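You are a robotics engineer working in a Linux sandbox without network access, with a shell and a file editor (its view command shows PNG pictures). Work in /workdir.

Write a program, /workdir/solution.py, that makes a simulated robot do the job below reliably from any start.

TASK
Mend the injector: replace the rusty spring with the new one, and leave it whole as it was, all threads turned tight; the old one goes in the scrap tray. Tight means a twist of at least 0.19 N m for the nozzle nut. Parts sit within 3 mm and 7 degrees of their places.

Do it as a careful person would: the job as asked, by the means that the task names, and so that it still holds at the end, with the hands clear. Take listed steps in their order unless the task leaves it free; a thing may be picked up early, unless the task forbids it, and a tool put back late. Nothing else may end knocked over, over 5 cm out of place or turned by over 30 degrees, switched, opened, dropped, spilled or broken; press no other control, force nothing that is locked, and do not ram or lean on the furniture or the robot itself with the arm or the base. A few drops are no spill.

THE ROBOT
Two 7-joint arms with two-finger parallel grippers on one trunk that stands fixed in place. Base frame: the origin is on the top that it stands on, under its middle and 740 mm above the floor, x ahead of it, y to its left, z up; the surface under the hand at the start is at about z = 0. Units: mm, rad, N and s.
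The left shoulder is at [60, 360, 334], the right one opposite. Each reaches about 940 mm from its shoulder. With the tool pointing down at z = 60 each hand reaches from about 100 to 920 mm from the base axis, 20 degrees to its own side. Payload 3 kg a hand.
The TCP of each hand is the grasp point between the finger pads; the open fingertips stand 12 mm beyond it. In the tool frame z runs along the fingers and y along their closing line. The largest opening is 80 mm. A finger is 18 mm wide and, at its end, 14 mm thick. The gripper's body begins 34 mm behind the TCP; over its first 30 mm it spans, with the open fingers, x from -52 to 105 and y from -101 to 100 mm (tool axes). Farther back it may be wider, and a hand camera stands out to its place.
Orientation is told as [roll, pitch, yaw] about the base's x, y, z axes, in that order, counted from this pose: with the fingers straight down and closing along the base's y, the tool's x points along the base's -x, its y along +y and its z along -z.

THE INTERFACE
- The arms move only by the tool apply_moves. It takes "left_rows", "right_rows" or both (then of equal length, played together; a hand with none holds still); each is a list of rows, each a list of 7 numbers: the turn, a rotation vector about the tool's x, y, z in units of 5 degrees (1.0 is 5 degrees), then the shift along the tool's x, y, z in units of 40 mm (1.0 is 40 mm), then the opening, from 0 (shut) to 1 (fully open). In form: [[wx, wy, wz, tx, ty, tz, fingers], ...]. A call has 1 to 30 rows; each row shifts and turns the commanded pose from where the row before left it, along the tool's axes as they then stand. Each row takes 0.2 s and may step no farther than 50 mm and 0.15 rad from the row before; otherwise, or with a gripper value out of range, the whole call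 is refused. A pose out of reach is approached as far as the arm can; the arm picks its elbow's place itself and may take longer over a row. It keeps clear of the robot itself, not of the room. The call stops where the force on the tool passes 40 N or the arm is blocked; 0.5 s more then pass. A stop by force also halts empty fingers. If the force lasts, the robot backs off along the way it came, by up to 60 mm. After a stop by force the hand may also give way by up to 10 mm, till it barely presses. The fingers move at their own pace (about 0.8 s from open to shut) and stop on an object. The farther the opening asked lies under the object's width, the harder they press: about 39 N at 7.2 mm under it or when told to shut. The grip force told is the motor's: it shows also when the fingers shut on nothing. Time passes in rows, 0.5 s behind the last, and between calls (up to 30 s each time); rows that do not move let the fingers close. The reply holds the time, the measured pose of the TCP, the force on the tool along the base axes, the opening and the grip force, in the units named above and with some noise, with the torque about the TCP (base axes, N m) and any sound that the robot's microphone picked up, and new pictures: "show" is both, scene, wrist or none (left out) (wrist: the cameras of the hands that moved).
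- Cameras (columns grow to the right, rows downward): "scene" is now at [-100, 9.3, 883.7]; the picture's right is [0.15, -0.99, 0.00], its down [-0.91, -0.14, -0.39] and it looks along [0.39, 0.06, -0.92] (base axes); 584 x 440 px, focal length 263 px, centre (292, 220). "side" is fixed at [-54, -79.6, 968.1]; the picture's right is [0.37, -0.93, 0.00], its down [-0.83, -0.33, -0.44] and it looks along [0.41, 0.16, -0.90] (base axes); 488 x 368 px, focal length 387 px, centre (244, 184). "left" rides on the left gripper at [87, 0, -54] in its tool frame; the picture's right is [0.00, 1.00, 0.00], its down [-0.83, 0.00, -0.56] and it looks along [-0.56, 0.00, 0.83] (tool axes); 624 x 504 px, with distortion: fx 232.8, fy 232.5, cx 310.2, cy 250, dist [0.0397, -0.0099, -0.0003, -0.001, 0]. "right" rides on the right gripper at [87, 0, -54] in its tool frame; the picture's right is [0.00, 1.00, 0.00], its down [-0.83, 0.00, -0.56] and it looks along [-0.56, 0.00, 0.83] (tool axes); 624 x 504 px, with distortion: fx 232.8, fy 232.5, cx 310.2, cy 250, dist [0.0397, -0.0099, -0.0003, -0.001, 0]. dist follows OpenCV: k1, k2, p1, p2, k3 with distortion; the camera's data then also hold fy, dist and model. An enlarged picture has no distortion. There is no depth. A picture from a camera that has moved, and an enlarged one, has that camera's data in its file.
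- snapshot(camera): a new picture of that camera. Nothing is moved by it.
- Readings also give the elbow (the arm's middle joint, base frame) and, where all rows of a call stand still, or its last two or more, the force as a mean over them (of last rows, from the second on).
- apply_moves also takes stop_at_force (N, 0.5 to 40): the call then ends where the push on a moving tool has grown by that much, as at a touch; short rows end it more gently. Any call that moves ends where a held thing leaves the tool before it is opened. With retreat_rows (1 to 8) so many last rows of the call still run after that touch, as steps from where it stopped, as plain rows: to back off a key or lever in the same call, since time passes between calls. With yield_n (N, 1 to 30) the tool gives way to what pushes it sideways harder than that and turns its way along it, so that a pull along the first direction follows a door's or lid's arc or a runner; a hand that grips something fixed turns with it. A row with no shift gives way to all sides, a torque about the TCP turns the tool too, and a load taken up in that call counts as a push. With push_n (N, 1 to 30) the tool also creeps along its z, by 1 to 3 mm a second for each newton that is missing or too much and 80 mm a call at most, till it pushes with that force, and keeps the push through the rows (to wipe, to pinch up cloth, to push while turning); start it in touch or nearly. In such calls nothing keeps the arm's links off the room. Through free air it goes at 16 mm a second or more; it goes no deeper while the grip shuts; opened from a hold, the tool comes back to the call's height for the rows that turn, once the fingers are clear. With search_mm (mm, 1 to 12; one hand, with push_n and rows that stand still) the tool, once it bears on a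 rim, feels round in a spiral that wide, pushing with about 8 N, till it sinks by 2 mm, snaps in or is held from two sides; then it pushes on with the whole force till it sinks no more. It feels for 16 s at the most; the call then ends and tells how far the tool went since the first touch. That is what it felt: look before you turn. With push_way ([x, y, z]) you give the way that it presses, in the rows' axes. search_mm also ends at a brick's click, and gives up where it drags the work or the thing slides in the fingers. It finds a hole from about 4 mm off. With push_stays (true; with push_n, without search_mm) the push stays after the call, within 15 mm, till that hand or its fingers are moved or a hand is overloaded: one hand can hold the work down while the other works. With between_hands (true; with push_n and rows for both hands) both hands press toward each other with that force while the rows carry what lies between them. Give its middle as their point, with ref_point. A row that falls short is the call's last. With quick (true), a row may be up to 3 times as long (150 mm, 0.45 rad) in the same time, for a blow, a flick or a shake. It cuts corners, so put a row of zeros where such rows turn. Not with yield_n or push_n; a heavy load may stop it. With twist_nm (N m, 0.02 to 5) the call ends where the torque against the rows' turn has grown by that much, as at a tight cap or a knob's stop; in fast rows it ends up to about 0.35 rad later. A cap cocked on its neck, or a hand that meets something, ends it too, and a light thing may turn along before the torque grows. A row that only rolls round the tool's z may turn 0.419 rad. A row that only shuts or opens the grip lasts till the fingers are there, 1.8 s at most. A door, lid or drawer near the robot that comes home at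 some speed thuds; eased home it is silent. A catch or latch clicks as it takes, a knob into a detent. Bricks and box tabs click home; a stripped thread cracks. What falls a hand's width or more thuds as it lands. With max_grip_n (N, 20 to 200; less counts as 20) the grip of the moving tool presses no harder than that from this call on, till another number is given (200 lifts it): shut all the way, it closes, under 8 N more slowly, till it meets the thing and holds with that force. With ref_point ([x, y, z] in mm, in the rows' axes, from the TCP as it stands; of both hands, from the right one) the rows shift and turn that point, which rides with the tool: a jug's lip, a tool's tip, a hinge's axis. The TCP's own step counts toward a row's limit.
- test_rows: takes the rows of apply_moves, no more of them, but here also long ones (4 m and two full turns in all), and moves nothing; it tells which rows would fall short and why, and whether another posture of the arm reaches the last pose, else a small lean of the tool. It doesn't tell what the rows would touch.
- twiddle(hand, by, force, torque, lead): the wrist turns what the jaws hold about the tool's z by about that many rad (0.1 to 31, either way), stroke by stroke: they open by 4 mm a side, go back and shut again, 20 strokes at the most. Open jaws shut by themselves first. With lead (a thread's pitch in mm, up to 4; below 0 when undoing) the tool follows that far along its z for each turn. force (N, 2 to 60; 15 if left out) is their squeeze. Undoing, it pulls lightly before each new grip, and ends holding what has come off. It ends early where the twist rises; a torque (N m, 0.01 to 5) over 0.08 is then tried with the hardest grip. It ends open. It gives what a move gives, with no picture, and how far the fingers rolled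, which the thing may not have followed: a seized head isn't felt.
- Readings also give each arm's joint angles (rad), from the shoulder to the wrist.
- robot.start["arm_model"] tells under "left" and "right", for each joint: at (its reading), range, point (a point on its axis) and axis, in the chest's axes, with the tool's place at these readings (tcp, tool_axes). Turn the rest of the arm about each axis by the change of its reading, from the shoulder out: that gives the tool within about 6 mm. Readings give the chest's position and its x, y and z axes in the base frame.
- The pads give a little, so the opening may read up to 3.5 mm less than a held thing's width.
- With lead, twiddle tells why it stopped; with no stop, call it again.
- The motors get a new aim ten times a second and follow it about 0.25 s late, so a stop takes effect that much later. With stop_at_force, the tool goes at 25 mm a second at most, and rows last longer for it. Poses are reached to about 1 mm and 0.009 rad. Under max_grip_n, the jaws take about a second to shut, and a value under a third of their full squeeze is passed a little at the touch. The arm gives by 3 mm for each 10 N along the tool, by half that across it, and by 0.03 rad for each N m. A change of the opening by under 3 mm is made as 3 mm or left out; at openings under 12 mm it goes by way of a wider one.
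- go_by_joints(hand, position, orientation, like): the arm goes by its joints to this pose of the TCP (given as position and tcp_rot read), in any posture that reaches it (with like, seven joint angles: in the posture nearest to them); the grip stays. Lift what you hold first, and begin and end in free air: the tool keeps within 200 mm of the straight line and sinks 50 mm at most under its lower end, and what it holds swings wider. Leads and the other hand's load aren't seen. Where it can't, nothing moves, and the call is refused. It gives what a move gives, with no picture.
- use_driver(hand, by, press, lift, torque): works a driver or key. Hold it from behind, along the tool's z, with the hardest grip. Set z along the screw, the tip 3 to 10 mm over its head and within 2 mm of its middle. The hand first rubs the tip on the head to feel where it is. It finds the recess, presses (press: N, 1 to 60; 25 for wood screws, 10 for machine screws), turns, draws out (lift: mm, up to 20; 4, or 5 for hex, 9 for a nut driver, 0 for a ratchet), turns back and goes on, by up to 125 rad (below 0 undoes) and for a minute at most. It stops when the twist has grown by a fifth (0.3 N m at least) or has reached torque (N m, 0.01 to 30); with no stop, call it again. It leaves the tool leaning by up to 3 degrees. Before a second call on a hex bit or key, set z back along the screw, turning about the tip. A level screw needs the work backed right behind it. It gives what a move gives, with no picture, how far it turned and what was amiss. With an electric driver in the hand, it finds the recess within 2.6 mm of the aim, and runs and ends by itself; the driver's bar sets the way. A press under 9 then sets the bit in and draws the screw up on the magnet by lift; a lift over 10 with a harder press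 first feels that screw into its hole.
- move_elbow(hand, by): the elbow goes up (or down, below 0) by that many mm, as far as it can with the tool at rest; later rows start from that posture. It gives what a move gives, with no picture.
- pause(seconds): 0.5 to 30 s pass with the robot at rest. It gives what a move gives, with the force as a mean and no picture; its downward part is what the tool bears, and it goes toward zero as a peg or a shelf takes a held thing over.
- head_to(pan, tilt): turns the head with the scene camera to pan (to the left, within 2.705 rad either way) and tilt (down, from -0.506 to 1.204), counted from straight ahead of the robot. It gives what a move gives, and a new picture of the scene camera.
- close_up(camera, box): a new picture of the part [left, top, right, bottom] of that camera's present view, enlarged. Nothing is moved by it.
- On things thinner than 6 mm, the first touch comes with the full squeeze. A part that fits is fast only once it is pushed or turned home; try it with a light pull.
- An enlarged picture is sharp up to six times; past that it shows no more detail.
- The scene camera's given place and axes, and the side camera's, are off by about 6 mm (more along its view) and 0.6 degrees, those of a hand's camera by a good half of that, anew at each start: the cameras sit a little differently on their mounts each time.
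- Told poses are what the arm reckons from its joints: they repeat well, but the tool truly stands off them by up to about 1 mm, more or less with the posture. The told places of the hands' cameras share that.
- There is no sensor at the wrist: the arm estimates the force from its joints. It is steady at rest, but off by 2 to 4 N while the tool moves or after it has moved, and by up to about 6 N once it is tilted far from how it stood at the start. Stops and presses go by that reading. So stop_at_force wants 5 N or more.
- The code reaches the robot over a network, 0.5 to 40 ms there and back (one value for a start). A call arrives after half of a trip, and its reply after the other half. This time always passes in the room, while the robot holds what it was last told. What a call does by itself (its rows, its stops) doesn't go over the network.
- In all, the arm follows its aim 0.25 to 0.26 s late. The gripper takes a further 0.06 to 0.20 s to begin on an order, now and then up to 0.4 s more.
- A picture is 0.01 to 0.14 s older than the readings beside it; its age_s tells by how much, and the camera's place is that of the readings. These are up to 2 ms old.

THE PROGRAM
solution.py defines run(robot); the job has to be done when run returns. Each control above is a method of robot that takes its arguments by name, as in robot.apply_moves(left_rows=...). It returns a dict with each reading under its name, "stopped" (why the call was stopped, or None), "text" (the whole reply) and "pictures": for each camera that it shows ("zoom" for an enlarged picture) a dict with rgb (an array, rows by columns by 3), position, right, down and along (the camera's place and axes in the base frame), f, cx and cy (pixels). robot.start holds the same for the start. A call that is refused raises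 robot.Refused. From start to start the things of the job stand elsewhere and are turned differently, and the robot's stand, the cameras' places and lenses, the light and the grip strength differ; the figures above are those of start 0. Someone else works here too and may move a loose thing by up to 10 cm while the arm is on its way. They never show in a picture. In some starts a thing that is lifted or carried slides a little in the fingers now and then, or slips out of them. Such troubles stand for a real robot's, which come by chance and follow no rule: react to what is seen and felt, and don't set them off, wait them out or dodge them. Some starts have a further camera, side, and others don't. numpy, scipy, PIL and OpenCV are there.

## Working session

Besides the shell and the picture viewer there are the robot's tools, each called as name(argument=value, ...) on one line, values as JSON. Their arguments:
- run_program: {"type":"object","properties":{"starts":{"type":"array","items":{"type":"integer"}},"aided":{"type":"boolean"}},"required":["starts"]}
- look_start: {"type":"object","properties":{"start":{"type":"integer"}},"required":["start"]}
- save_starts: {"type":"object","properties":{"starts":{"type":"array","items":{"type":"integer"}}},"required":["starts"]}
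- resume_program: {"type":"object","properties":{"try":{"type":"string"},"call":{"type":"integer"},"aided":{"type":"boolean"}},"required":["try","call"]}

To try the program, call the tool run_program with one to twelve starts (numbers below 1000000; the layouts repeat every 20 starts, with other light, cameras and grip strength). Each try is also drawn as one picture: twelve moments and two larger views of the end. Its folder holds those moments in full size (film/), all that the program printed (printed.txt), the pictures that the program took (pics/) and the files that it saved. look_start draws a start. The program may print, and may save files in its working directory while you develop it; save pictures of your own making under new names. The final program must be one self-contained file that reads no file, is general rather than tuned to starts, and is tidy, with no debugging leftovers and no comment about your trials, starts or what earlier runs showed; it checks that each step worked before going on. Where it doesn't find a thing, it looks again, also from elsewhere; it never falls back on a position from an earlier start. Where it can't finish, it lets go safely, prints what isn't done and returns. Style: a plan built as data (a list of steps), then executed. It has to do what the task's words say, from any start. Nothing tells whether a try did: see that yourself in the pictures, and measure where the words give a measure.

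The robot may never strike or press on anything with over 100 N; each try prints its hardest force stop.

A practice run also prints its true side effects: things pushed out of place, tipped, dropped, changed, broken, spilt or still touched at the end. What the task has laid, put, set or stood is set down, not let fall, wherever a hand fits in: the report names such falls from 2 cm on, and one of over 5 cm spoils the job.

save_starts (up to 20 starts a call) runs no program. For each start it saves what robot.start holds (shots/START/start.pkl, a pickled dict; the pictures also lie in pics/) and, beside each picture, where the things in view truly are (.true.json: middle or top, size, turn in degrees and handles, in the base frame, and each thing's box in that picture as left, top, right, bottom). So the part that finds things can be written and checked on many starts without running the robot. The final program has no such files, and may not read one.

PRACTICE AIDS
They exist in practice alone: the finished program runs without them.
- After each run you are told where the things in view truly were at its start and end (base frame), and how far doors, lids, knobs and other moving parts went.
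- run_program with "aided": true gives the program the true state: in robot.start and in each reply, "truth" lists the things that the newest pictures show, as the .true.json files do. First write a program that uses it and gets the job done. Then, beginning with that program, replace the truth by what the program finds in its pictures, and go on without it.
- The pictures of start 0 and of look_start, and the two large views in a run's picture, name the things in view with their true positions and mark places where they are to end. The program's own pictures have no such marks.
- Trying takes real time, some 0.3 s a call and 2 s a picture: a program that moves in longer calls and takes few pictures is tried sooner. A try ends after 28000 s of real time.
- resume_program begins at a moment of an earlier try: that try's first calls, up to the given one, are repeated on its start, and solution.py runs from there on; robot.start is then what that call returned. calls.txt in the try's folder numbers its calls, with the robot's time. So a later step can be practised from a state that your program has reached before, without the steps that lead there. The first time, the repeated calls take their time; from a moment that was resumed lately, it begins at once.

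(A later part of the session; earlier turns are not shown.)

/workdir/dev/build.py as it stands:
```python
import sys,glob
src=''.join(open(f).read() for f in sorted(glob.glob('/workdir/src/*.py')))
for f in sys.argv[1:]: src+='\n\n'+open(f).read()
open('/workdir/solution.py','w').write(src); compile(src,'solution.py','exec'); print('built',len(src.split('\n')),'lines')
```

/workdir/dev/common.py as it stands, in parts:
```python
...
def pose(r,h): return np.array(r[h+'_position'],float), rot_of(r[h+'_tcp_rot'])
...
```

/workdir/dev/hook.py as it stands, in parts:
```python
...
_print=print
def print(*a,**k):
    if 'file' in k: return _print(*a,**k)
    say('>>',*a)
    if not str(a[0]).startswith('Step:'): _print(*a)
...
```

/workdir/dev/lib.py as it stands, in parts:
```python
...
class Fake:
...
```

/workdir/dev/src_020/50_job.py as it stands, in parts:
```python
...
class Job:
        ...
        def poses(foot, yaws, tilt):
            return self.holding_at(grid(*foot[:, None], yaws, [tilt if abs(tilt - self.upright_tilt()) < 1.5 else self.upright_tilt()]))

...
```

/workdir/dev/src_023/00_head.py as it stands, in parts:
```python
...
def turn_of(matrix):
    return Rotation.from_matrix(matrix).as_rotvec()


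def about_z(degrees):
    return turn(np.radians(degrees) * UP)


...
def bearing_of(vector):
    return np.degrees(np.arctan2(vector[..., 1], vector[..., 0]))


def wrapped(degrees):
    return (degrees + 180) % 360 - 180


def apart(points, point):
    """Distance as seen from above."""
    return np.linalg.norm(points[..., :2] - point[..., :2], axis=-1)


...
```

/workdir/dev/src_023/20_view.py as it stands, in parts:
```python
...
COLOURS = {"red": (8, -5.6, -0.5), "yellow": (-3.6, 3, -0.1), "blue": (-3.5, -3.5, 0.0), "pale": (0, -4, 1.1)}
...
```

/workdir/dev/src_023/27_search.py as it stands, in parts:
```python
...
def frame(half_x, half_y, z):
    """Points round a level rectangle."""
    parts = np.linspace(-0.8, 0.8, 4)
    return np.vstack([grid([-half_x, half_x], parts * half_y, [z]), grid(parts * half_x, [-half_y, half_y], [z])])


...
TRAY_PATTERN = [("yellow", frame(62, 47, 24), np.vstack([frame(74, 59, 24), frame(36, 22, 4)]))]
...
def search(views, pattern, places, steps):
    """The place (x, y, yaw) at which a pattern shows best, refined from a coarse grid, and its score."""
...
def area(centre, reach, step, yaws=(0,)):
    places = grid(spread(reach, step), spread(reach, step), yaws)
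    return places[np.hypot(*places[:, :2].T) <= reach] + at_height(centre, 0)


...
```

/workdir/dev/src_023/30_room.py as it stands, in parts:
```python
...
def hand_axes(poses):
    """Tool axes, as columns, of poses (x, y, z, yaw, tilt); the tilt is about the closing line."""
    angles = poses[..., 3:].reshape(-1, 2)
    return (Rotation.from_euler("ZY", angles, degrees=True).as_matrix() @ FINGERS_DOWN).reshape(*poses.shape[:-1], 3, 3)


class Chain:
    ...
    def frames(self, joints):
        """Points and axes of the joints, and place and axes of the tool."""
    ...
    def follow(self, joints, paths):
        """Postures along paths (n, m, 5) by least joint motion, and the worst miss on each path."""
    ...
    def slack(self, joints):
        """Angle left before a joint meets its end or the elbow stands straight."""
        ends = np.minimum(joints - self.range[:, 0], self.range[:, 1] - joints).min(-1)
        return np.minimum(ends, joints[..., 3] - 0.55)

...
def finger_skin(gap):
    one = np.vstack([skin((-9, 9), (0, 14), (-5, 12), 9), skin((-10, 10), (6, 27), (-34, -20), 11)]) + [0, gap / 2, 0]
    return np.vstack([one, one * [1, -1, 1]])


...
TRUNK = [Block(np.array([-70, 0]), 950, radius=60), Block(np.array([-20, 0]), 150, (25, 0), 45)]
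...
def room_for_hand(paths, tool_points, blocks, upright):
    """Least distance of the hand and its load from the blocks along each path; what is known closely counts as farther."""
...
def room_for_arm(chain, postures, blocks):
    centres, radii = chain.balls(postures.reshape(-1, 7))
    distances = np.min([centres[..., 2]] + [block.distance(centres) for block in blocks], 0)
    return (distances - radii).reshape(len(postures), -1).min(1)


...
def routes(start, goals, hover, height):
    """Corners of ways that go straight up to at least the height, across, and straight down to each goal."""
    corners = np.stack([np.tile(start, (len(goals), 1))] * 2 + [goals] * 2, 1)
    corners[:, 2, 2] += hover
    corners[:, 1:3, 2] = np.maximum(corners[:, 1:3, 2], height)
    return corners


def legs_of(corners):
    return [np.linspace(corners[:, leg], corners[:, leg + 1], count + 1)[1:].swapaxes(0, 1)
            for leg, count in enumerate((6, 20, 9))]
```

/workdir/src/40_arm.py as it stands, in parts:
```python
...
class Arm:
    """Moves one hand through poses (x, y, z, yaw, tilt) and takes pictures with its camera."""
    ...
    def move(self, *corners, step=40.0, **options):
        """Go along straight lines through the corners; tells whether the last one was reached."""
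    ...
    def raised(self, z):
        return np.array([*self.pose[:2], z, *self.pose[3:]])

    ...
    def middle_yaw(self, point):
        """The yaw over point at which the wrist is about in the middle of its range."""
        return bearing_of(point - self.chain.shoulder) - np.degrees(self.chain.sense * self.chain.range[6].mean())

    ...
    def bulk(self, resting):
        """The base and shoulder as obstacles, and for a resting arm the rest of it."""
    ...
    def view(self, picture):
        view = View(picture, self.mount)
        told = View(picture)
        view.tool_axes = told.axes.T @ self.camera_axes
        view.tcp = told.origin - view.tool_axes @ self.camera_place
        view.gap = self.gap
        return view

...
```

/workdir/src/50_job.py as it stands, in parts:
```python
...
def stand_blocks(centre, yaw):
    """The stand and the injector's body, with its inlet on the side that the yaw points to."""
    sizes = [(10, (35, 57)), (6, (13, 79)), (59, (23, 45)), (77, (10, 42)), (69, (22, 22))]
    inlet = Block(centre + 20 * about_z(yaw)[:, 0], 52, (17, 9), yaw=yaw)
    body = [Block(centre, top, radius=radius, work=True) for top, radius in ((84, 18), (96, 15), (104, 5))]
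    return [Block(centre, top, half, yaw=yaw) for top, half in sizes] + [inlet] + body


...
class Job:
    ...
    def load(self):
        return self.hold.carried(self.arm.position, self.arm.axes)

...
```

```bash
cd /workdir && cat > dev/t_s12.py <<'EOF'
exec(open('/workdir/dev/lib.py').read())
c=np.array([205.,230,0]); B=stand_blocks(c,0)
print([ (b.top,b.half,b.yaw) for b in B[:6]])
for slack in(10,17):
  for z in(19,27,35,38):
    print('slack',slack,'z',z)
    for tilt in(-8,0,8):
        P=np.array([[157,228,z,y,tilt] for y in np.arange(135,181,7.5)]); 
        print('  ',tilt,room_for_hand(P[:,None],finger_skin(20+slack),B,True).round(0))
EOF
python3 dev/t_s12.py; grep -E "search red" runs/025_start12/log.txt | head -3; python3 -c "
import json; L=json.load(open('dev/layouts.json'))
for k in L: print(k,L[k]['injector'],L[k]['new spring'],end=' | ')"
```

```text
[(10, (35, 57), 0), (6, (13, 79), 0), (59, (23, 45), 0), (77, (10, 42), 0), (69, (22, 22), 0), (52, (17, 9), 0)]
slack 10 z 19
   -8 [-19. -14. -14.  -9.  -8.  -6.  -6.]
   0 [-13.  -9.  -6.  -6.  -5.  -2.  -5.]
   8 [-10.  -6.  -4.  -4.  -2.  -1.  -4.]
slack 10 z 27
   -8 [-19. -14. -10.  -5.  -3.  -1.  -1.]
   0 [-12.  -9.  -5.  -1.   1.   2.   5.]
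   8 [-10.  -6.  -2.   2.   4.   4.   4.]
slack 10 z 35
   -8 [-16.  -9.  -8.  -4.  -3.  -1.   1.]
   0 [-9. -8. -4. -0.  1.  3.  6.]
   8 [-6. -4. -2.  2.  6.  9. 11.]
slack 10 z 38
   -8 [-16.  -8.  -8.  -4.  -0.  -0.   1.]
   0 [-9. -5. -4. -0.  3.  4.  7.]
   8 [-3. -3.  0.  2.  7. 10. 12.]
slack 17 z 19
   -8 [-19. -14. -14.  -9.  -8.  -6.  -6.]
   0 [-14. -11.  -6.  -6.  -5.  -2.  -5.]
   8 [-12.  -8.  -4.  -4.  -2.  -2.  -4.]
slack 17 z 27
   -8 [-19. -14. -10.  -5.  -3.  -1.  -1.]
   0 [-12. -11.  -6.  -2.   1.   2.   5.]
   8 [-11.  -8.  -4.   1.   4.   4.   4.]
slack 17 z 35
   -8 [-16.  -9.  -8.  -4.  -3.  -1.   1.]
   0 [-9. -8. -4. -2.  1.  3.  6.]
   8 [-6. -4. -3.  1.  6.  9. 11.]
slack 17 z 38
   -8 [-16.  -8.  -8.  -4.  -0.  -0.   1.]
   0 [-9. -5. -4. -1.  3.  4.  7.]
   8 [-5. -3. -0.  1.  6. 10. 12.]
[0 0s]   search red [193.2 210.6   0. ] 0.72
[7 11s]   search red [207.2 233.8  90. ] 0.78
[20 35s]   search red [205.1 229.8  91.5] 0.71
0 [255.0, 80.0, -90.0] [203.0, 97.0, -98.0] | 1 [305.0, 30.0, -90.0] [219.0, 96.0, -113.0] | 2 [595.0, -130.0, 90.0] [766.0, -77.0, 95.0] | 3 [595.0, -130.0, 90.0] [551.0, -229.0, 8.0] | 4 [595.0, -130.0, 90.0] [644.0, -13.0, -103.0] | 5 [305.0, 130.0, -90.0] [346.0, 55.0, -109.0] | 6 [305.0, 30.0, -90.0] [336.0, -70.0, -74.0] | 7 [595.0, -130.0, 90.0] [617.0, 44.0, -22.0] | 8 [595.0, -130.0, 90.0] [735.0, -49.0, -85.0] | 9 [695.0, -230.0, 90.0] [651.0, -204.0, -119.0] | 10 [305.0, 130.0, -90.0] [261.0, 40.0, 51.0] | 11 [595.0, -130.0, 90.0] [719.0, -77.0, -63.0] | 12 [205.0, 230.0, -90.0] [157.0, 228.0, 114.0] | 13 [595.0, -130.0, 90.0] [517.0, -97.0, 137.0] | 14 [595.0, -130.0, 90.0] [706.0, -159.0, -75.0] | 15 [305.0, 30.0, -90.0] [291.0, -100.0, -122.0] | 16 [305.0, 30.0, -90.0] [380.0, -10.0, -70.0] | 17 [595.0, -130.0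, 90.0] [550.0, -194.0, 9.0] | 18 [595.0, -130.0, 90.0] [537.0, -152.0, -139.0] | 19 [595.0, -130.0, 90.0] [712.0, -77.0, -60.0] | 
```

```bash
cd /workdir && cat > dev/x_test.py <<'EOF'
import re
def rows_to(a,corners,op):
    place,axes=a.position,a.axes; rows=[]; poses=[a.pose]
    for c in corners:
        n=int(max(1,np.ceil(np.abs(c[3:]-poses[-1][3:]).max()/60))); poses+=list(np.linspace(poses[-1],c,n+1)[1:])
    for p in poses[1:]:
        R=hand_axes(p); rows.append([*(np.degrees(turn_of(axes.T@R))/5),*((p[:3]-place)@axes/40),op]); place,axes=p[:3],R
    return np.array(rows).tolist()
def run(robot):
    st=pickle.load(open('/workdir/shots/12/start.pkl','rb'))
    robot.start=dict(st,**{k:v for k,v in robot.start.items() if k!='pictures'})
    a=Arm(robot,'right'); a.opening=80
    a.pose[3]=a.middle_yaw(a.position)+wrapped(a.pose[3]-a.middle_yaw(a.position))
    a.move(a.raised(150),np.array([200,150,150,160,0.])); B=stand_blocks(np.array([205.,230,0]),0)
    for off,z,tilt in((0,35,0),(13,27,0),(26,27,0),(26,35,0),(26,27,8),(26,27,-8)):
        line=[]
        for yaw in(150,157.5,165,172.5,180,187.5,195):
            g=np.array([157,228,z,yaw,tilt]); g[:2]+=off*about_z(yaw)[:2,1]
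            r=robot.test_rows(right_rows=rows_to(a,[g+[0,0,130,0,0],g],1))
            m=re.findall(r"short by ([\d.]+) mm",r['text']); line.append((('B' if 'body' in r['text'] else 'x')+m[-1].split('.')[0] if m else 'ok')+'/%.0f'%room_for_hand(g[None,None],finger_skin(28+2*off),B,True)[0])
        _print(off,z,tilt,' '.join(f'{x:8}' for x in line))
    _print({k:v for k,v in robot.test_rows(right_rows=[[0,0,0,0,0,0.1,1]]).items()})
    for z in(20,50,80,110):
      line=[]
      for b in(-90,-60,-30,0):
        for yaw in(b+90,b+180):
            d=about_z(b)[:,0]; s=np.array([*(np.array([60,360,z])+300*d),yaw,0]); e=np.array([*(np.array([60,360,z])+0*d),yaw,0])
            t=robot.test_rows(right_rows=rows_to(a,[s+[0,0,130,0,0],s,e],0.5))['text']; m=re.findall(r"short by ([\d.]+) mm",t); line.append(('B' if 'body' in t else 'x')+(m[0].split('.')[0] if m else '-'))
      _print(z,line)
EOF
python3 dev/build.py dev/hook.py dev/x_test.py
```

```text
built 1784 lines
```

resume_program(try="025_start12", call=211)

```text
start 12: the program crashed; ended at 594 s after 1 calls; force stops 0; side effects: none; picture: runs/028_start12/film.png
truly, at the start (base frame, mm): new spring middle [157.0, 228.0, 15.0], turned 114.0 degrees; nozzle nut middle [205.0, 230.0, 126.0], turned -90.0 degrees; scrap tray top [197.0, 41.0, 4.0], turned -174.0 degrees; leaflet middle [493.0, 278.0, 133.0], turned -95.0 degrees; grease tin middle [590.0, -117.0, 30.0], turned -89.0 degrees; cleaner spray can middle [573.0, 705.0, 100.0], turned -94.0 degrees; carton middle [471.0, 606.0, 28.0], turned -88.0 degrees; carton middle [482.0, -131.0, 23.0], turned -93.0 degrees; carton middle [475.0, 710.0, 23.0], turned -95.0 degrees; lapping tin middle [578.0, 617.0, 23.0], turned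 -91.0 degrees
truly, at the end (base frame, mm): new spring middle [157.0, 228.0, 15.0], turned 114.0 degrees; spring seat middle [263.0, 322.0, 90.0], turned -56.0 degrees; spring cage middle [309.0, 174.0, 24.0], turned -101.0 degrees; nozzle middle [319.0, 233.0, 20.0], turned -100.0 degrees; nozzle nut middle [262.0, 323.0, 41.0], turned -151.0 degrees; rusty spring middle [197.0, 44.0, 14.0], turned -19.0 degrees; scrap tray top [197.0, 41.0, 4.0], turned -174.0 degrees; scrap tray middle [197.0, 41.0, 14.0], turned -174.0 degrees; leaflet middle [495.0, 278.0, 133.0], turned -94.0 degrees; carton middle [482.0, -131.0, 23.0], turned -93.0 degrees
Traceback (most recent call last):
  File "solution.py", line 1772, in run
    g=np.array([157,228,z,yaw,tilt]); g[:2]+=off*about_z(yaw)[:2,1]
                                      ^^^^^^^^^^^^^^^^^^^^^^^^^^^^^
numpy._core._exceptions._UFuncOutputCastingError: Cannot cast ufunc 'add' output from dtype('float64') to dtype('int64') with casting rule 'same_kind'
```

```bash
cd /workdir && sed -i 's/g=np.array(\[157,228,z,yaw,tilt\])/g=np.array([157.,228,z,yaw,tilt])/' dev/x_test.py && python3 dev/build.py dev/hook.py dev/x_test.py
```

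```text
built 1784 lines
```

resume_program(try="025_start12", call=211)

```text
start 12: the program ran to its end; ended at 595 s after 76 calls; force stops 0; side effects: none; picture: runs/029_start12/film.png
truly, at the start (base frame, mm): new spring middle [157.0, 228.0, 15.0], turned 114.0 degrees; nozzle nut middle [205.0, 230.0, 126.0], turned -90.0 degrees; scrap tray top [197.0, 41.0, 4.0], turned -174.0 degrees; leaflet middle [493.0, 278.0, 133.0], turned -95.0 degrees; grease tin middle [590.0, -117.0, 30.0], turned -89.0 degrees; cleaner spray can middle [573.0, 705.0, 100.0], turned -94.0 degrees; carton middle [471.0, 606.0, 28.0], turned -88.0 degrees; carton middle [482.0, -131.0, 23.0], turned -93.0 degrees; carton middle [475.0, 710.0, 23.0], turned -95.0 degrees; lapping tin middle [578.0, 617.0, 23.0], turned -91.0 degrees
truly, at the end (base frame, mm): new spring middle [157.0, 228.0, 15.0], turned 114.0 degrees; spring seat middle [263.0, 322.0, 90.0], turned -56.0 degrees; spring cage middle [309.0, 174.0, 24.0], turned -101.0 degrees; nozzle middle [319.0, 233.0, 20.0], turned -100.0 degrees; nozzle nut middle [262.0, 323.0, 41.0], turned -151.0 degrees; rusty spring middle [197.0, 44.0, 14.0], turned -19.0 degrees; scrap tray top [197.0, 41.0, 4.0], turned -174.0 degrees; scrap tray middle [197.0, 41.0, 14.0], turned -174.0 degrees; leaflet middle [495.0, 278.0, 133.0], turned -94.0 degrees; carton middle [482.0, -131.0, 23.0], turned -93.0 degrees
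0 35 0 ok/-4    ok/0     B26/1    B83/3    B84/6    B93/4    x107/2  
13 27 0 ok/-4    ok/-1    B23/1    B87/2    B92/5    B92/2    B92/2   
26 27 0 ok/-5    ok/-1    ok/1     B61/2    B88/5    B92/2    B92/2   
26 35 0 ok/-5    ok/0     ok/1     B53/3    B80/6    B84/4    B84/2   
26 27 8 B16/-2   B37/3    B66/4    B88/6    B93/7    B95/5    B95/4   
26 27 -8 ok/-10   ok/-6    ok/-4    ok/-1    ok/-1    B88/-1   B91/-2  
{'stopped': None, 'text': 'every row is in reach', 'every row is in reach': '', 'pictures': {}}
20 ['B43', 'B43', 'B209', 'B158', 'B209', 'B157', 'x206', 'B160']
50 ['B14', 'B13', 'B209', 'B158', 'B209', 'B157', 'B206', 'x180']
80 ['B205', 'B155', 'B208', 'B158', 'B207', 'B157', 'B205', 'x170']
110 ['B203', 'x140', 'B204', 'x125', 'B204', 'x132', 'B210', 'x180']
```

```bash
cd /workdir && python3 dev/pics.py 025_start7 231 6 9 >/dev/null 2>&1; ls runs/025_start7/pics | grep right.png | tr '\n' ' '; cat dev/pics.py; sed -n 28,80p src/27_search.py
```

```text
000_right.png 009_right.png 013_right.png 017_right.png 055_right.png 057_right.png 059_right.png 095_right.png 098_right.png 100_right.png 231_right.png import sys,glob; exec(open('/workdir/dev/lib.py').read())
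d=sys.argv[1]; fs=[glob.glob(f'/workdir/runs/{d}/pics/{int(n):03d}_*.png')[0] for n in sys.argv[2:]]
sheet([np.array(Image.open(f).convert('RGB')) for f in fs],cols=min(len(fs),3),w=520,labels=sys.argv[2:])
def placed(points, places):
    """Points (n, 3) put at places (m, 3) of x, y and yaw."""
    cos, sin = np.cos(np.radians(places[:, 2:])), np.sin(np.radians(places[:, 2:]))
    x, y, z = points.T
    return np.stack([places[:, :1] + cos * x - sin * y, places[:, 1:2] + sin * x + cos * y, z + 0 * cos], -1)


def pattern_score(views, pattern, places, blur):
    scores = []
    for colour, *groups in pattern:
        shares = []
        for points in (placed(group, places) for group in groups):
            sums = sum(sample(view.colour(colour, blur), view.project(points)).mean(1) for view in views)
            shares.append(sums[:, 0] / np.maximum(sums[:, 1], 0.5))
        scores.append(shares[0] - shares[1])
    return np.min(scores, 0) * 0.6 + np.mean(scores, 0) * 0.4


def search(views, pattern, places, steps):
    """The place (x, y, yaw) at which a pattern shows best, refined from a coarse grid, and its score."""
    scores = np.concatenate([pattern_score(views, pattern, part, max(steps[0] / 4, 1.0))
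                             for part in np.array_split(places, len(places) // 8000 + 1)])
    places, around = places[np.argsort(-scores)[:40]], grid(*[spread(step > 0, 1) * step for step in steps])
    for part in (0.6, 0.35, 0.2, 0.1):
        places = (places[:, None] + part * around).reshape(-1, 3)
        scores = pattern_score(views, pattern, places, 1.0)
        places = places[np.argsort(-scores)[:40]]
    return places[0], scores.max()


def area(centre, reach, step, yaws=(0,)):
    places = grid(spread(reach, step), spread(reach, step), yaws)
    return places[np.hypot(*places[:, :2].T) <= reach] + at_height(centre, 0)


def bench_grid(centre, reach):
    ticks = spread(reach, MAP_PITCH)
    return (grid(ticks, ticks, [0]) + at_height(centre, 0)).reshape(len(ticks), len(ticks), 3)


def bare_spots(views, centre, reach, room):
    """Spots near centre around which two views agree on flat wood for that much room, and the room of each."""
    points = bench_grid(centre, reach + room)
    layers = []
    for view in views:
        logs, seen = view.laid_on(points)
        tint = smooth(-np.diff(logs, axis=2), 1.5)
        wooden = seen & (np.abs(tint - np.median(tint[seen], 0)).max(2) < 0.12)
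        layers.append((smooth(logs[..., 1], 1.3) - smooth(logs[..., 1], 5), wooden))
    bare = np.zeros(points.shape[:2], bool)
    for (first, wooden), (second, also) in itertools.combinations(layers, 2):
        product, power = smooth(2 * first * second, 5), smooth(first ** 2 + second ** 2, 5)
        bare |= wooden & also & (product + 1e-4 > 0.5 * (power + 1e-4))
```

View /workdir/runs/025_start7/pics/231_right.png

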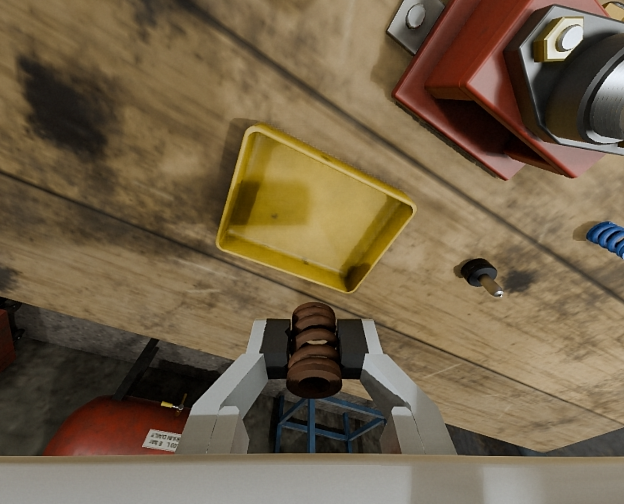

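```bash
cd /workdir && cat > dev/t_tray.py <<'EOF'
exec(open('/workdir/dev/lib.py').read())
import re,os
LAY=json.load(open('/workdir/dev/layouts.json'))
def pics(d):
    n=int(d.split('start')[1]); st=pickle.load(open(f'/workdir/shots/{n%20}/start.pkl','rb')); a=Arm(Fake(st),'right'); V=[]
    m=re.findall(r"calibrate \(\d, array\((\[.*?\])\), array\((\[.*?\])\)",open(d+'/log.txt').read())
    if not m: return []
    a.mount=np.r_[eval(m[-1][0]),np.radians(eval(m[-1][1]))]
    for f in sorted(glob.glob(d+'/pics/*_right.png'))[1:]:
        p=json.load(open(f[:-3]+'json')); p={k:(np.array(v) if isinstance(v,list) else v) for k,v in p.items()}; p['rgb']=np.array(Image.open(f).convert('RGB')); V.append(a.view(p))
    return V
PATS={'old':TRAY_PATTERN,'rim':[("yellow", frame(62, 47, 24), frame(74, 59, 24))],
 'rim2':[("yellow2", frame(62, 47, 24), frame(74, 59, 24))],
 'sides':[("yellow2", frame(62, 47, 24)[k], frame(74, 59, 24)[k]) for k in (slice(0,4),slice(4,8),slice(8,16,2),slice(9,16,2))]}
COLOURS['yellow2']=(-3.6,3,-0.5)
if __name__=='__main__':
  for d in sorted(glob.glob('/workdir/runs/02[0-5]_start*')):
    if not os.path.exists(d+'/log.txt'): continue
    V=pics(d); T=LAY[d.split('start')[1]]; t=np.array(T['scrap tray'])
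    if len(V)<3: continue
    out=[]
    S=[v for v in V[3:] if v.tcp[2]<200 and apart(v.tcp,t)<40][:1]
    for views,c,r in[(V[:3],np.array(T['injector']),400)]+[([v],t,150) for v in S]:
      for k,P in PATS.items():
        pl=area(c,r,10,range(0,180,12)); p,s=search(views,P,pl,(10,10,12)); o=search(views,P,pl[apart(pl,t)>45],(10,10,12))[1]
        out.append(f"{apart(p,t):3.0f} {s:.2f} {o:.2f}")
      out.append('||')
    print(d[14:].ljust(11),' | '.join(out),flush=True)
EOF
OMP_NUM_THREADS=1 timeout 560 python3 dev/t_tray.py
```

```text
020_start0    5 0.63 0.22 |   5 0.71 0.28 |   6 0.76 0.25 |   6 0.63 0.12 | || |   2 0.62 0.34 |   2 0.80 0.35 |   4 0.98 0.49 |   4 0.97 0.14 | ||
020_start1    4 0.49 0.21 |   4 0.62 0.21 |   4 0.84 0.29 |   4 0.80 0.12 | || |   3 0.51 0.42 |   2 0.63 0.33 |   0 0.85 0.43 |   1 0.76 0.15 | ||
020_start12   3 0.61 0.22 |   3 0.64 0.20 |   4 0.75 0.28 |   3 0.66 0.12 | || |   4 0.65 0.36 |   4 0.72 0.38 |   4 0.94 0.40 |   4 0.92 0.22 | ||
020_start13   4 0.66 0.21 |   4 0.71 0.27 |   5 0.79 0.26 |   4 0.64 0.11 | || |   4 0.51 0.40 |   4 0.77 0.37 |   5 0.98 0.41 |   5 0.97 0.17 | ||
020_start18   4 0.65 0.22 |   5 0.63 0.27 |   6 0.78 0.29 |   5 0.63 0.11 | || |   4 0.46 0.39 |   3 0.76 0.36 |   4 0.97 0.46 |   4 0.95 0.20 | ||
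020_start4    2 0.52 0.19 |   1 0.70 0.26 |   3 0.79 0.29 |   3 0.72 0.11 | ||
020_start5    4 0.77 0.23 |   4 0.79 0.26 |   5 0.80 0.26 |   5 0.62 0.11 | || |   4 0.77 0.39 |   3 0.93 0.46 |   3 0.96 0.52 |   4 0.93 0.15 | ||
020_start9    5 0.67 0.25 |   5 0.63 0.21 |   5 0.69 0.28 |   5 0.60 0.11 | || |   4 0.72 0.37 |   4 0.77 0.38 |   4 0.96 0.48 |   4 0.93 0.23 | ||
021_start12   3 0.62 0.22 |   3 0.65 0.21 |   4 0.76 0.28 |   4 0.67 0.11 | || |   4 0.65 0.31 |   3 0.73 0.37 |   4 0.96 0.43 |   4 0.94 0.24 | ||
021_start16   2 0.49 0.23 |   2 0.68 0.27 |   2 0.81 0.30 |   0 0.73 0.18 | || |   4 0.60 0.44 |   4 0.68 0.33 |   2 0.87 0.53 |   2 0.79 0.27 | ||
021_start18   4 0.66 0.22 |   4 0.64 0.27 |   6 0.80 0.29 |   5 0.67 0.11 | ||
021_start3    6 0.52 0.26 |   7 0.63 0.32 |   7 0.87 0.34 |   7 0.85 0.18 | || |   2 0.51 0.37 |   2 0.75 0.30 |   3 0.97 0.44 |   3 0.94 0.20 | ||
021_start4    2 0.50 0.19 |   2 0.69 0.25 |   3 0.77 0.30 |   4 0.70 0.11 | || |   3 0.60 0.45 |   3 0.87 0.36 |   3 0.99 0.50 |   3 0.99 0.18 | ||
021_start5    5 0.76 0.22 |   5 0.78 0.26 |   5 0.80 0.27 |   5 0.60 0.11 | || |   3 0.79 0.39 |   2 0.92 0.40 |   3 0.96 0.48 |   3 0.92 0.15 | ||
021_start6    4 0.46 0.18 |   4 0.56 0.20 |   4 0.75 0.25 |   4 0.70 0.13 | || |   1 0.58 0.53 |   1 0.63 0.36 |   1 0.86 0.52 |   3 0.61 0.19 | ||
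021_start9    5 0.66 0.25 |   5 0.62 0.22 |   5 0.69 0.29 |   5 0.60 0.11 | || |   1 0.72 0.36 |   3 0.78 0.37 |   4 0.97 0.50 |   4 0.94 0.24 | ||
022_start0    5 0.62 0.22 |   5 0.70 0.27 |   6 0.75 0.26 |   6 0.62 0.12 | || |   4 0.66 0.34 |   4 0.81 0.34 |   4 0.99 0.55 |   4 0.98 0.14 | ||
022_start12   3 0.63 0.23 |   3 0.66 0.20 |   4 0.76 0.28 |   4 0.66 0.13 | ||
022_start18   4 0.65 0.22 |   4 0.63 0.27 |   5 0.79 0.28 |   5 0.64 0.11 | || |   3 0.52 0.39 |   3 0.76 0.36 |   3 0.97 0.51 |   4 0.94 0.20 | ||
022_start2    6 0.64 0.20 |   6 0.65 0.25 |   7 0.76 0.27 |   7 0.65 0.14 | ||
022_start5    4 0.77 0.23 |   4 0.79 0.26 |   5 0.81 0.26 |   5 0.64 0.11 | || |   3 0.77 0.35 |   3 0.93 0.44 |   3 0.97 0.53 |   3 0.94 0.15 | ||
022_start9    4 0.66 0.25 |   5 0.62 0.21 |   5 0.68 0.29 |   5 0.59 0.11 | || |   1 0.77 0.37 |   3 0.78 0.41 |   4 0.97 0.53 |   4 0.96 0.20 | ||
023_start10   6 0.56 0.21 |   6 0.70 0.24 |   6 0.83 0.29 |   6 0.69 0.14 | ||
023_start11   2 0.51 0.21 |   2 0.62 0.24 |   6 0.69 0.24 |   3 0.57 0.13 | ||
023_start12   3 0.62 0.22 |   3 0.65 0.22 |   4 0.75 0.27 |   4 0.66 0.13 | || |   3 0.71 0.33 |   3 0.73 0.33 |   4 0.98 0.43 |   4 0.96 0.20 | ||
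023_start14   5 0.68 0.21 |   5 0.64 0.24 |   7 0.74 0.28 |   7 0.60 0.12 | || |   3 0.76 0.38 |   4 0.78 0.43 |   0 0.97 0.48 |   1 0.94 0.22 | ||
023_start15   2 0.67 0.24 |   2 0.82 0.29 |   1 0.72 0.25 |   2 0.63 0.11 | || |   3 0.65 0.35 |   3 0.92 0.32 |   3 0.98 0.48 |   3 0.98 0.21 | ||
023_start2    6 0.64 0.20 |   5 0.65 0.24 |   7 0.76 0.26 |   6 0.64 0.14 | || |   1 0.71 0.41 |   1 0.74 0.40 |   2 0.97 0.67 |   2 0.94 0.20 | ||
023_start7    1 0.39 0.17 |   1 0.62 0.25 |   2 0.83 0.32 |   3 0.73 0.12 | ||
025_start1    4 0.49 0.21 |   4 0.62 0.22 |   4 0.83 0.30 |   4 0.79 0.12 | || |   0 0.56 0.48 |   0 0.73 0.37 |   1 0.96 0.52 |   1 0.90 0.24 | ||
025_start10   5 0.57 0.21 |   6 0.70 0.28 |   6 0.85 0.29 |   4 0.72 0.14 | || |   3 0.56 0.32 |   3 0.86 0.44 |   4 0.97 0.51 |   4 0.93 0.36 | ||
025_start11   2 0.51 0.21 |   2 0.63 0.24 |   5 0.71 0.24 |   0 0.57 0.11 | ||
025_start12   3 0.62 0.22 |   3 0.65 0.24 |   4 0.75 0.27 |   4 0.66 0.14 | || |   4 0.69 0.37 |   4 0.72 0.38 |   4 0.97 0.52 |   4 0.96 0.20 | ||
025_start13   4 0.65 0.21 |   4 0.70 0.26 |   5 0.76 0.25 |   5 0.63 0.10 | ||
025_start7    0 0.39 0.17 |   1 0.62 0.24 |   2 0.83 0.32 |   3 0.73 0.12 | || |  97 0.40 0.40 |   3 0.71 0.31 |   3 0.98 0.34 |   3 0.96 0.19 | ||
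025_start8    7 0.68 0.18 |   8 0.64 0.30 |   7 0.77 0.28 |   8 0.59 0.11 | || |   0 0.63 0.36 |   0 0.74 0.38 |   4 0.96 0.52 |   1 0.94 0.30 | ||
```

```bash
cd /workdir && python3 - <<'EOF'
import json,glob
for f in sorted(glob.glob('shots/7/pics/*.true.json')+glob.glob('shots/7/*.true.json'))[:1]:
    d=json.load(open(f)); 
    for t in (d if isinstance(d,list) else d.get('things',d)):
        if 'tray' in str(t): print(t)
EOF
cat > dev/t_tray2.py <<'EOF'
__name__='x'
exec(open('/workdir/dev/t_tray.py').read())
def sides(have,lack):
    H=[frame(68-d,53-d,z) for d,z in have]; L=[frame(68+d,53+d,z) for d,z in lack]
    return [("yellow2",np.vstack([h[k] for h in H]),np.vstack([l[k] for l in L])) for k in (slice(0,4),slice(4,8),slice(8,16,2),slice(9,16,2))]
PATS={'a':sides([(6,24)],[(6,24)]),'b':sides([(2,28),(6,28)],[(2,28),(7,28)]),'c':sides([(3,28)],[(4,28)]),'d':sides([(3,28),(7,24)],[(3,28),(8,28)])}
R=[]
for d in sorted(glob.glob('/workdir/runs/02[0235]_start*')):
    if not os.path.exists(d+'/log.txt'): continue
    V=pics(d); T=LAY[d.split('start')[1]]; t=np.array(T['scrap tray'])
    if len(V)<3: continue
    S=[v for v in V[3:] if v.tcp[2]<200 and apart(v.tcp,t)<40][:1]
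    for j,(views,c,r) in enumerate([(V[:3],np.array(T['injector']),400)]+[([v],t+[3,4,0],150) for v in S]):
      for k,P in PATS.items():
        pl=area(c,r,10,range(0,180,12)); p,s=search(views,P,pl,(10,10,12)); o=search(views,P,pl[apart(pl,t)>45],(10,10,12))[1]
        R.append((j,k,apart(p,t),abs((p[2]-t[2]+90)%180-90),s,o))
for j in(0,1):
  for k in PATS:
    A=np.array([r[2:] for r in R if r[:2]==(j,k)]); print(j,k,'err',A[:,0].mean().round(1),A[:,0].max().round(1),'yaw',A[:,1].max().round(1),'min score',A[:,2].min().round(2),'max other',A[:,3].max().round(2))
EOF
OMP_NUM_THREADS=1 timeout 570 python3 dev/t_tray2.py
```

```text
{'name': 'scrap tray', 'top': [727.0, -188.0, 4.0], 'size': [120.0, 90.0], 'yaw': 95.0}
0 a err 4.4 8.5 yaw 4.6 min score 0.57 max other 0.14
0 b err 6.4 10.1 yaw 7.8 min score 0.35 max other 0.13
0 c err 6.8 11.7 yaw 8.8 min score 0.3 max other 0.13
0 d err 5.7 9.2 yaw 6.0 min score 0.46 max other 0.15
1 a err 3.0 5.0 yaw 2.6 min score 0.76 max other 0.36
1 b err 3.6 7.5 yaw 10.8 min score 0.41 max other 0.24
1 c err 3.5 10.0 yaw 12.2 min score 0.31 max other 0.26
1 d err 2.5 4.9 yaw 7.6 min score 0.54 max other 0.28
```

```bash
cd /workdir && python3 - <<'EOF'
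s=open('dev/t_tray2.py').read()
import re
s=re.sub(r"PATS=\{.*\}\n","PATS={'a':sides([(9,24)],[(1,24)]),'b':sides([(7,27),(11,22)],[(-1,27),(4,27)]),'c':sides([(7,27)],[(0,27)]),'d':sides([(8,20),(12,20)],[(-1,20),(3,20)])}\n",s).replace("02[0235]_","02[035]_")
open('dev/t_tray2.py','w').write(s)
EOF
OMP_NUM_THREADS=1 timeout 570 python3 dev/t_tray2.py
```

```text
0 a err 5.4 9.3 yaw 12.0 min score 0.32 max other 0.18
0 b err 6.4 10.7 yaw 7.2 min score 0.35 max other 0.17
0 c err 5.8 11.1 yaw 9.4 min score 0.32 max other 0.12
0 d err 6.1 21.7 yaw 41.2 min score 0.25 max other 0.21
1 a err 2.1 4.3 yaw 13.2 min score 0.54 max other 0.32
1 b err 3.9 5.6 yaw 2.2 min score 0.59 max other 0.29
1 c err 3.2 5.1 yaw 9.0 min score 0.54 max other 0.34
1 d err 2.4 5.6 yaw 19.2 min score 0.38 max other 0.32
```

```bash
cd /workdir && python3 - <<'EOF'
s=open('dev/t_tray2.py').read()
import re
s=re.sub(r"PATS=\{.*\}\n","PATS={'a':sides([(6,14)],[(8,14)]),'b':sides([(7,14),(1,14)],[(5,14),(11,14)]),'c':sides([(6,17),(2,17)],[(5,17),(10,17)]),'d':sides([(6,26),(6,4)],[(6,26),(6,4)])}\n",s)
open('dev/t_tray2.py','w').write(s)
EOF
OMP_NUM_THREADS=1 timeout 570 python3 dev/t_tray2.py
```

```text
0 a err 2.1 5.4 yaw 3.8 min score 0.59 max other 0.16
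0 b err 2.3 5.1 yaw 3.0 min score 0.47 max other 0.12
0 c err 2.2 4.5 yaw 3.4 min score 0.52 max other 0.12
0 d err 2.3 3.6 yaw 5.8 min score 0.35 max other 0.16
1 a err 3.7 7.6 yaw 10.8 min score 0.7 max other 0.37
1 b err 3.8 6.3 yaw 7.2 min score 0.6 max other 0.27
1 c err 2.8 5.1 yaw 6.0 min score 0.69 max other 0.32
1 d err 2.0 4.5 yaw 3.0 min score 0.48 max other 0.27
```

```bash
cd /workdir && cat > dev/t_way.py <<'EOF'
exec(open('/workdir/dev/lib.py').read())
st=pickle.load(open('/workdir/shots/1/start.pkl','rb')); a=Arm(Fake(st),'right'); l=Arm(Fake(st),'left')
q=np.radians([33.6,-28.5,27.3,146.9,4.5,82.9,-200.4]); _,_,tcp,tool=a.chain.frames(q[None])
yaw=bearing_of(tool[0][:,1])-90; yaw=261+wrapped(yaw-261); print(tcp,yaw)
a.reply=dict(st,**{'right_joint angles':q}); a.pose=np.array([*tcp[0],yaw,0])
B=TRUNK+a.bulk(False)
W=routes(a.pose,np.array([[291.6,19.2,350,-16.4,0]]),0,300)
for k,P in enumerate(legs_of(W)):
    Q,m=a.chain.follow(q,P); q=Q[:,-1]; print(k,m,a.chain.slack(Q).min(),[room_for_hand(P,finger_skin(70),[b],k!=1).round() for b in B],[room_for_arm(a.chain,Q,[b]).round() for b in B],np.degrees(q).round())
EOF
python3 dev/t_way.py; grep -E "^\[(15[0-9]) " runs/025_start1/log.txt | grep -E "rate" | cut -c1-200
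```

```text
[[214.64 -97.53 299.51]] 254.26434647181753
0 [0.38] 0.008384104981403073 [array([992.]), array([992.]), array([992.]), array([992.]), array([120.])] [array([80.]), array([303.]), array([400.]), array([328.]), array([63.])] [[  39.  -46.   20.  162.   16.   63. -209.]]
1 [0.] 0.21180682989237143 [array([862.]), array([862.]), array([862.]), array([862.]), array([115.])] [array([-1.]), array([306.]), array([402.]), array([333.]), array([68.])] [[-27. -63.  64. 131.  54.  90.  32.]]
2 [0.] 0.6197290483780027 [array([1143.]), array([1143.]), array([1143.]), array([1143.]), array([1143.])] [array([-1.]), array([315.]), array([436.]), array([354.]), array([109.])] [[-27. -63.  64. 131.  54.  90.  32.]]
[151 430s]   rate [215.4 -97.5  23.6 254.3 -25. ] z [ 32. 134.] room [20, 18, 17] slack 0.38 cost 65 q [   9.   25.   44.  152.  -40.   42. -163.]
```

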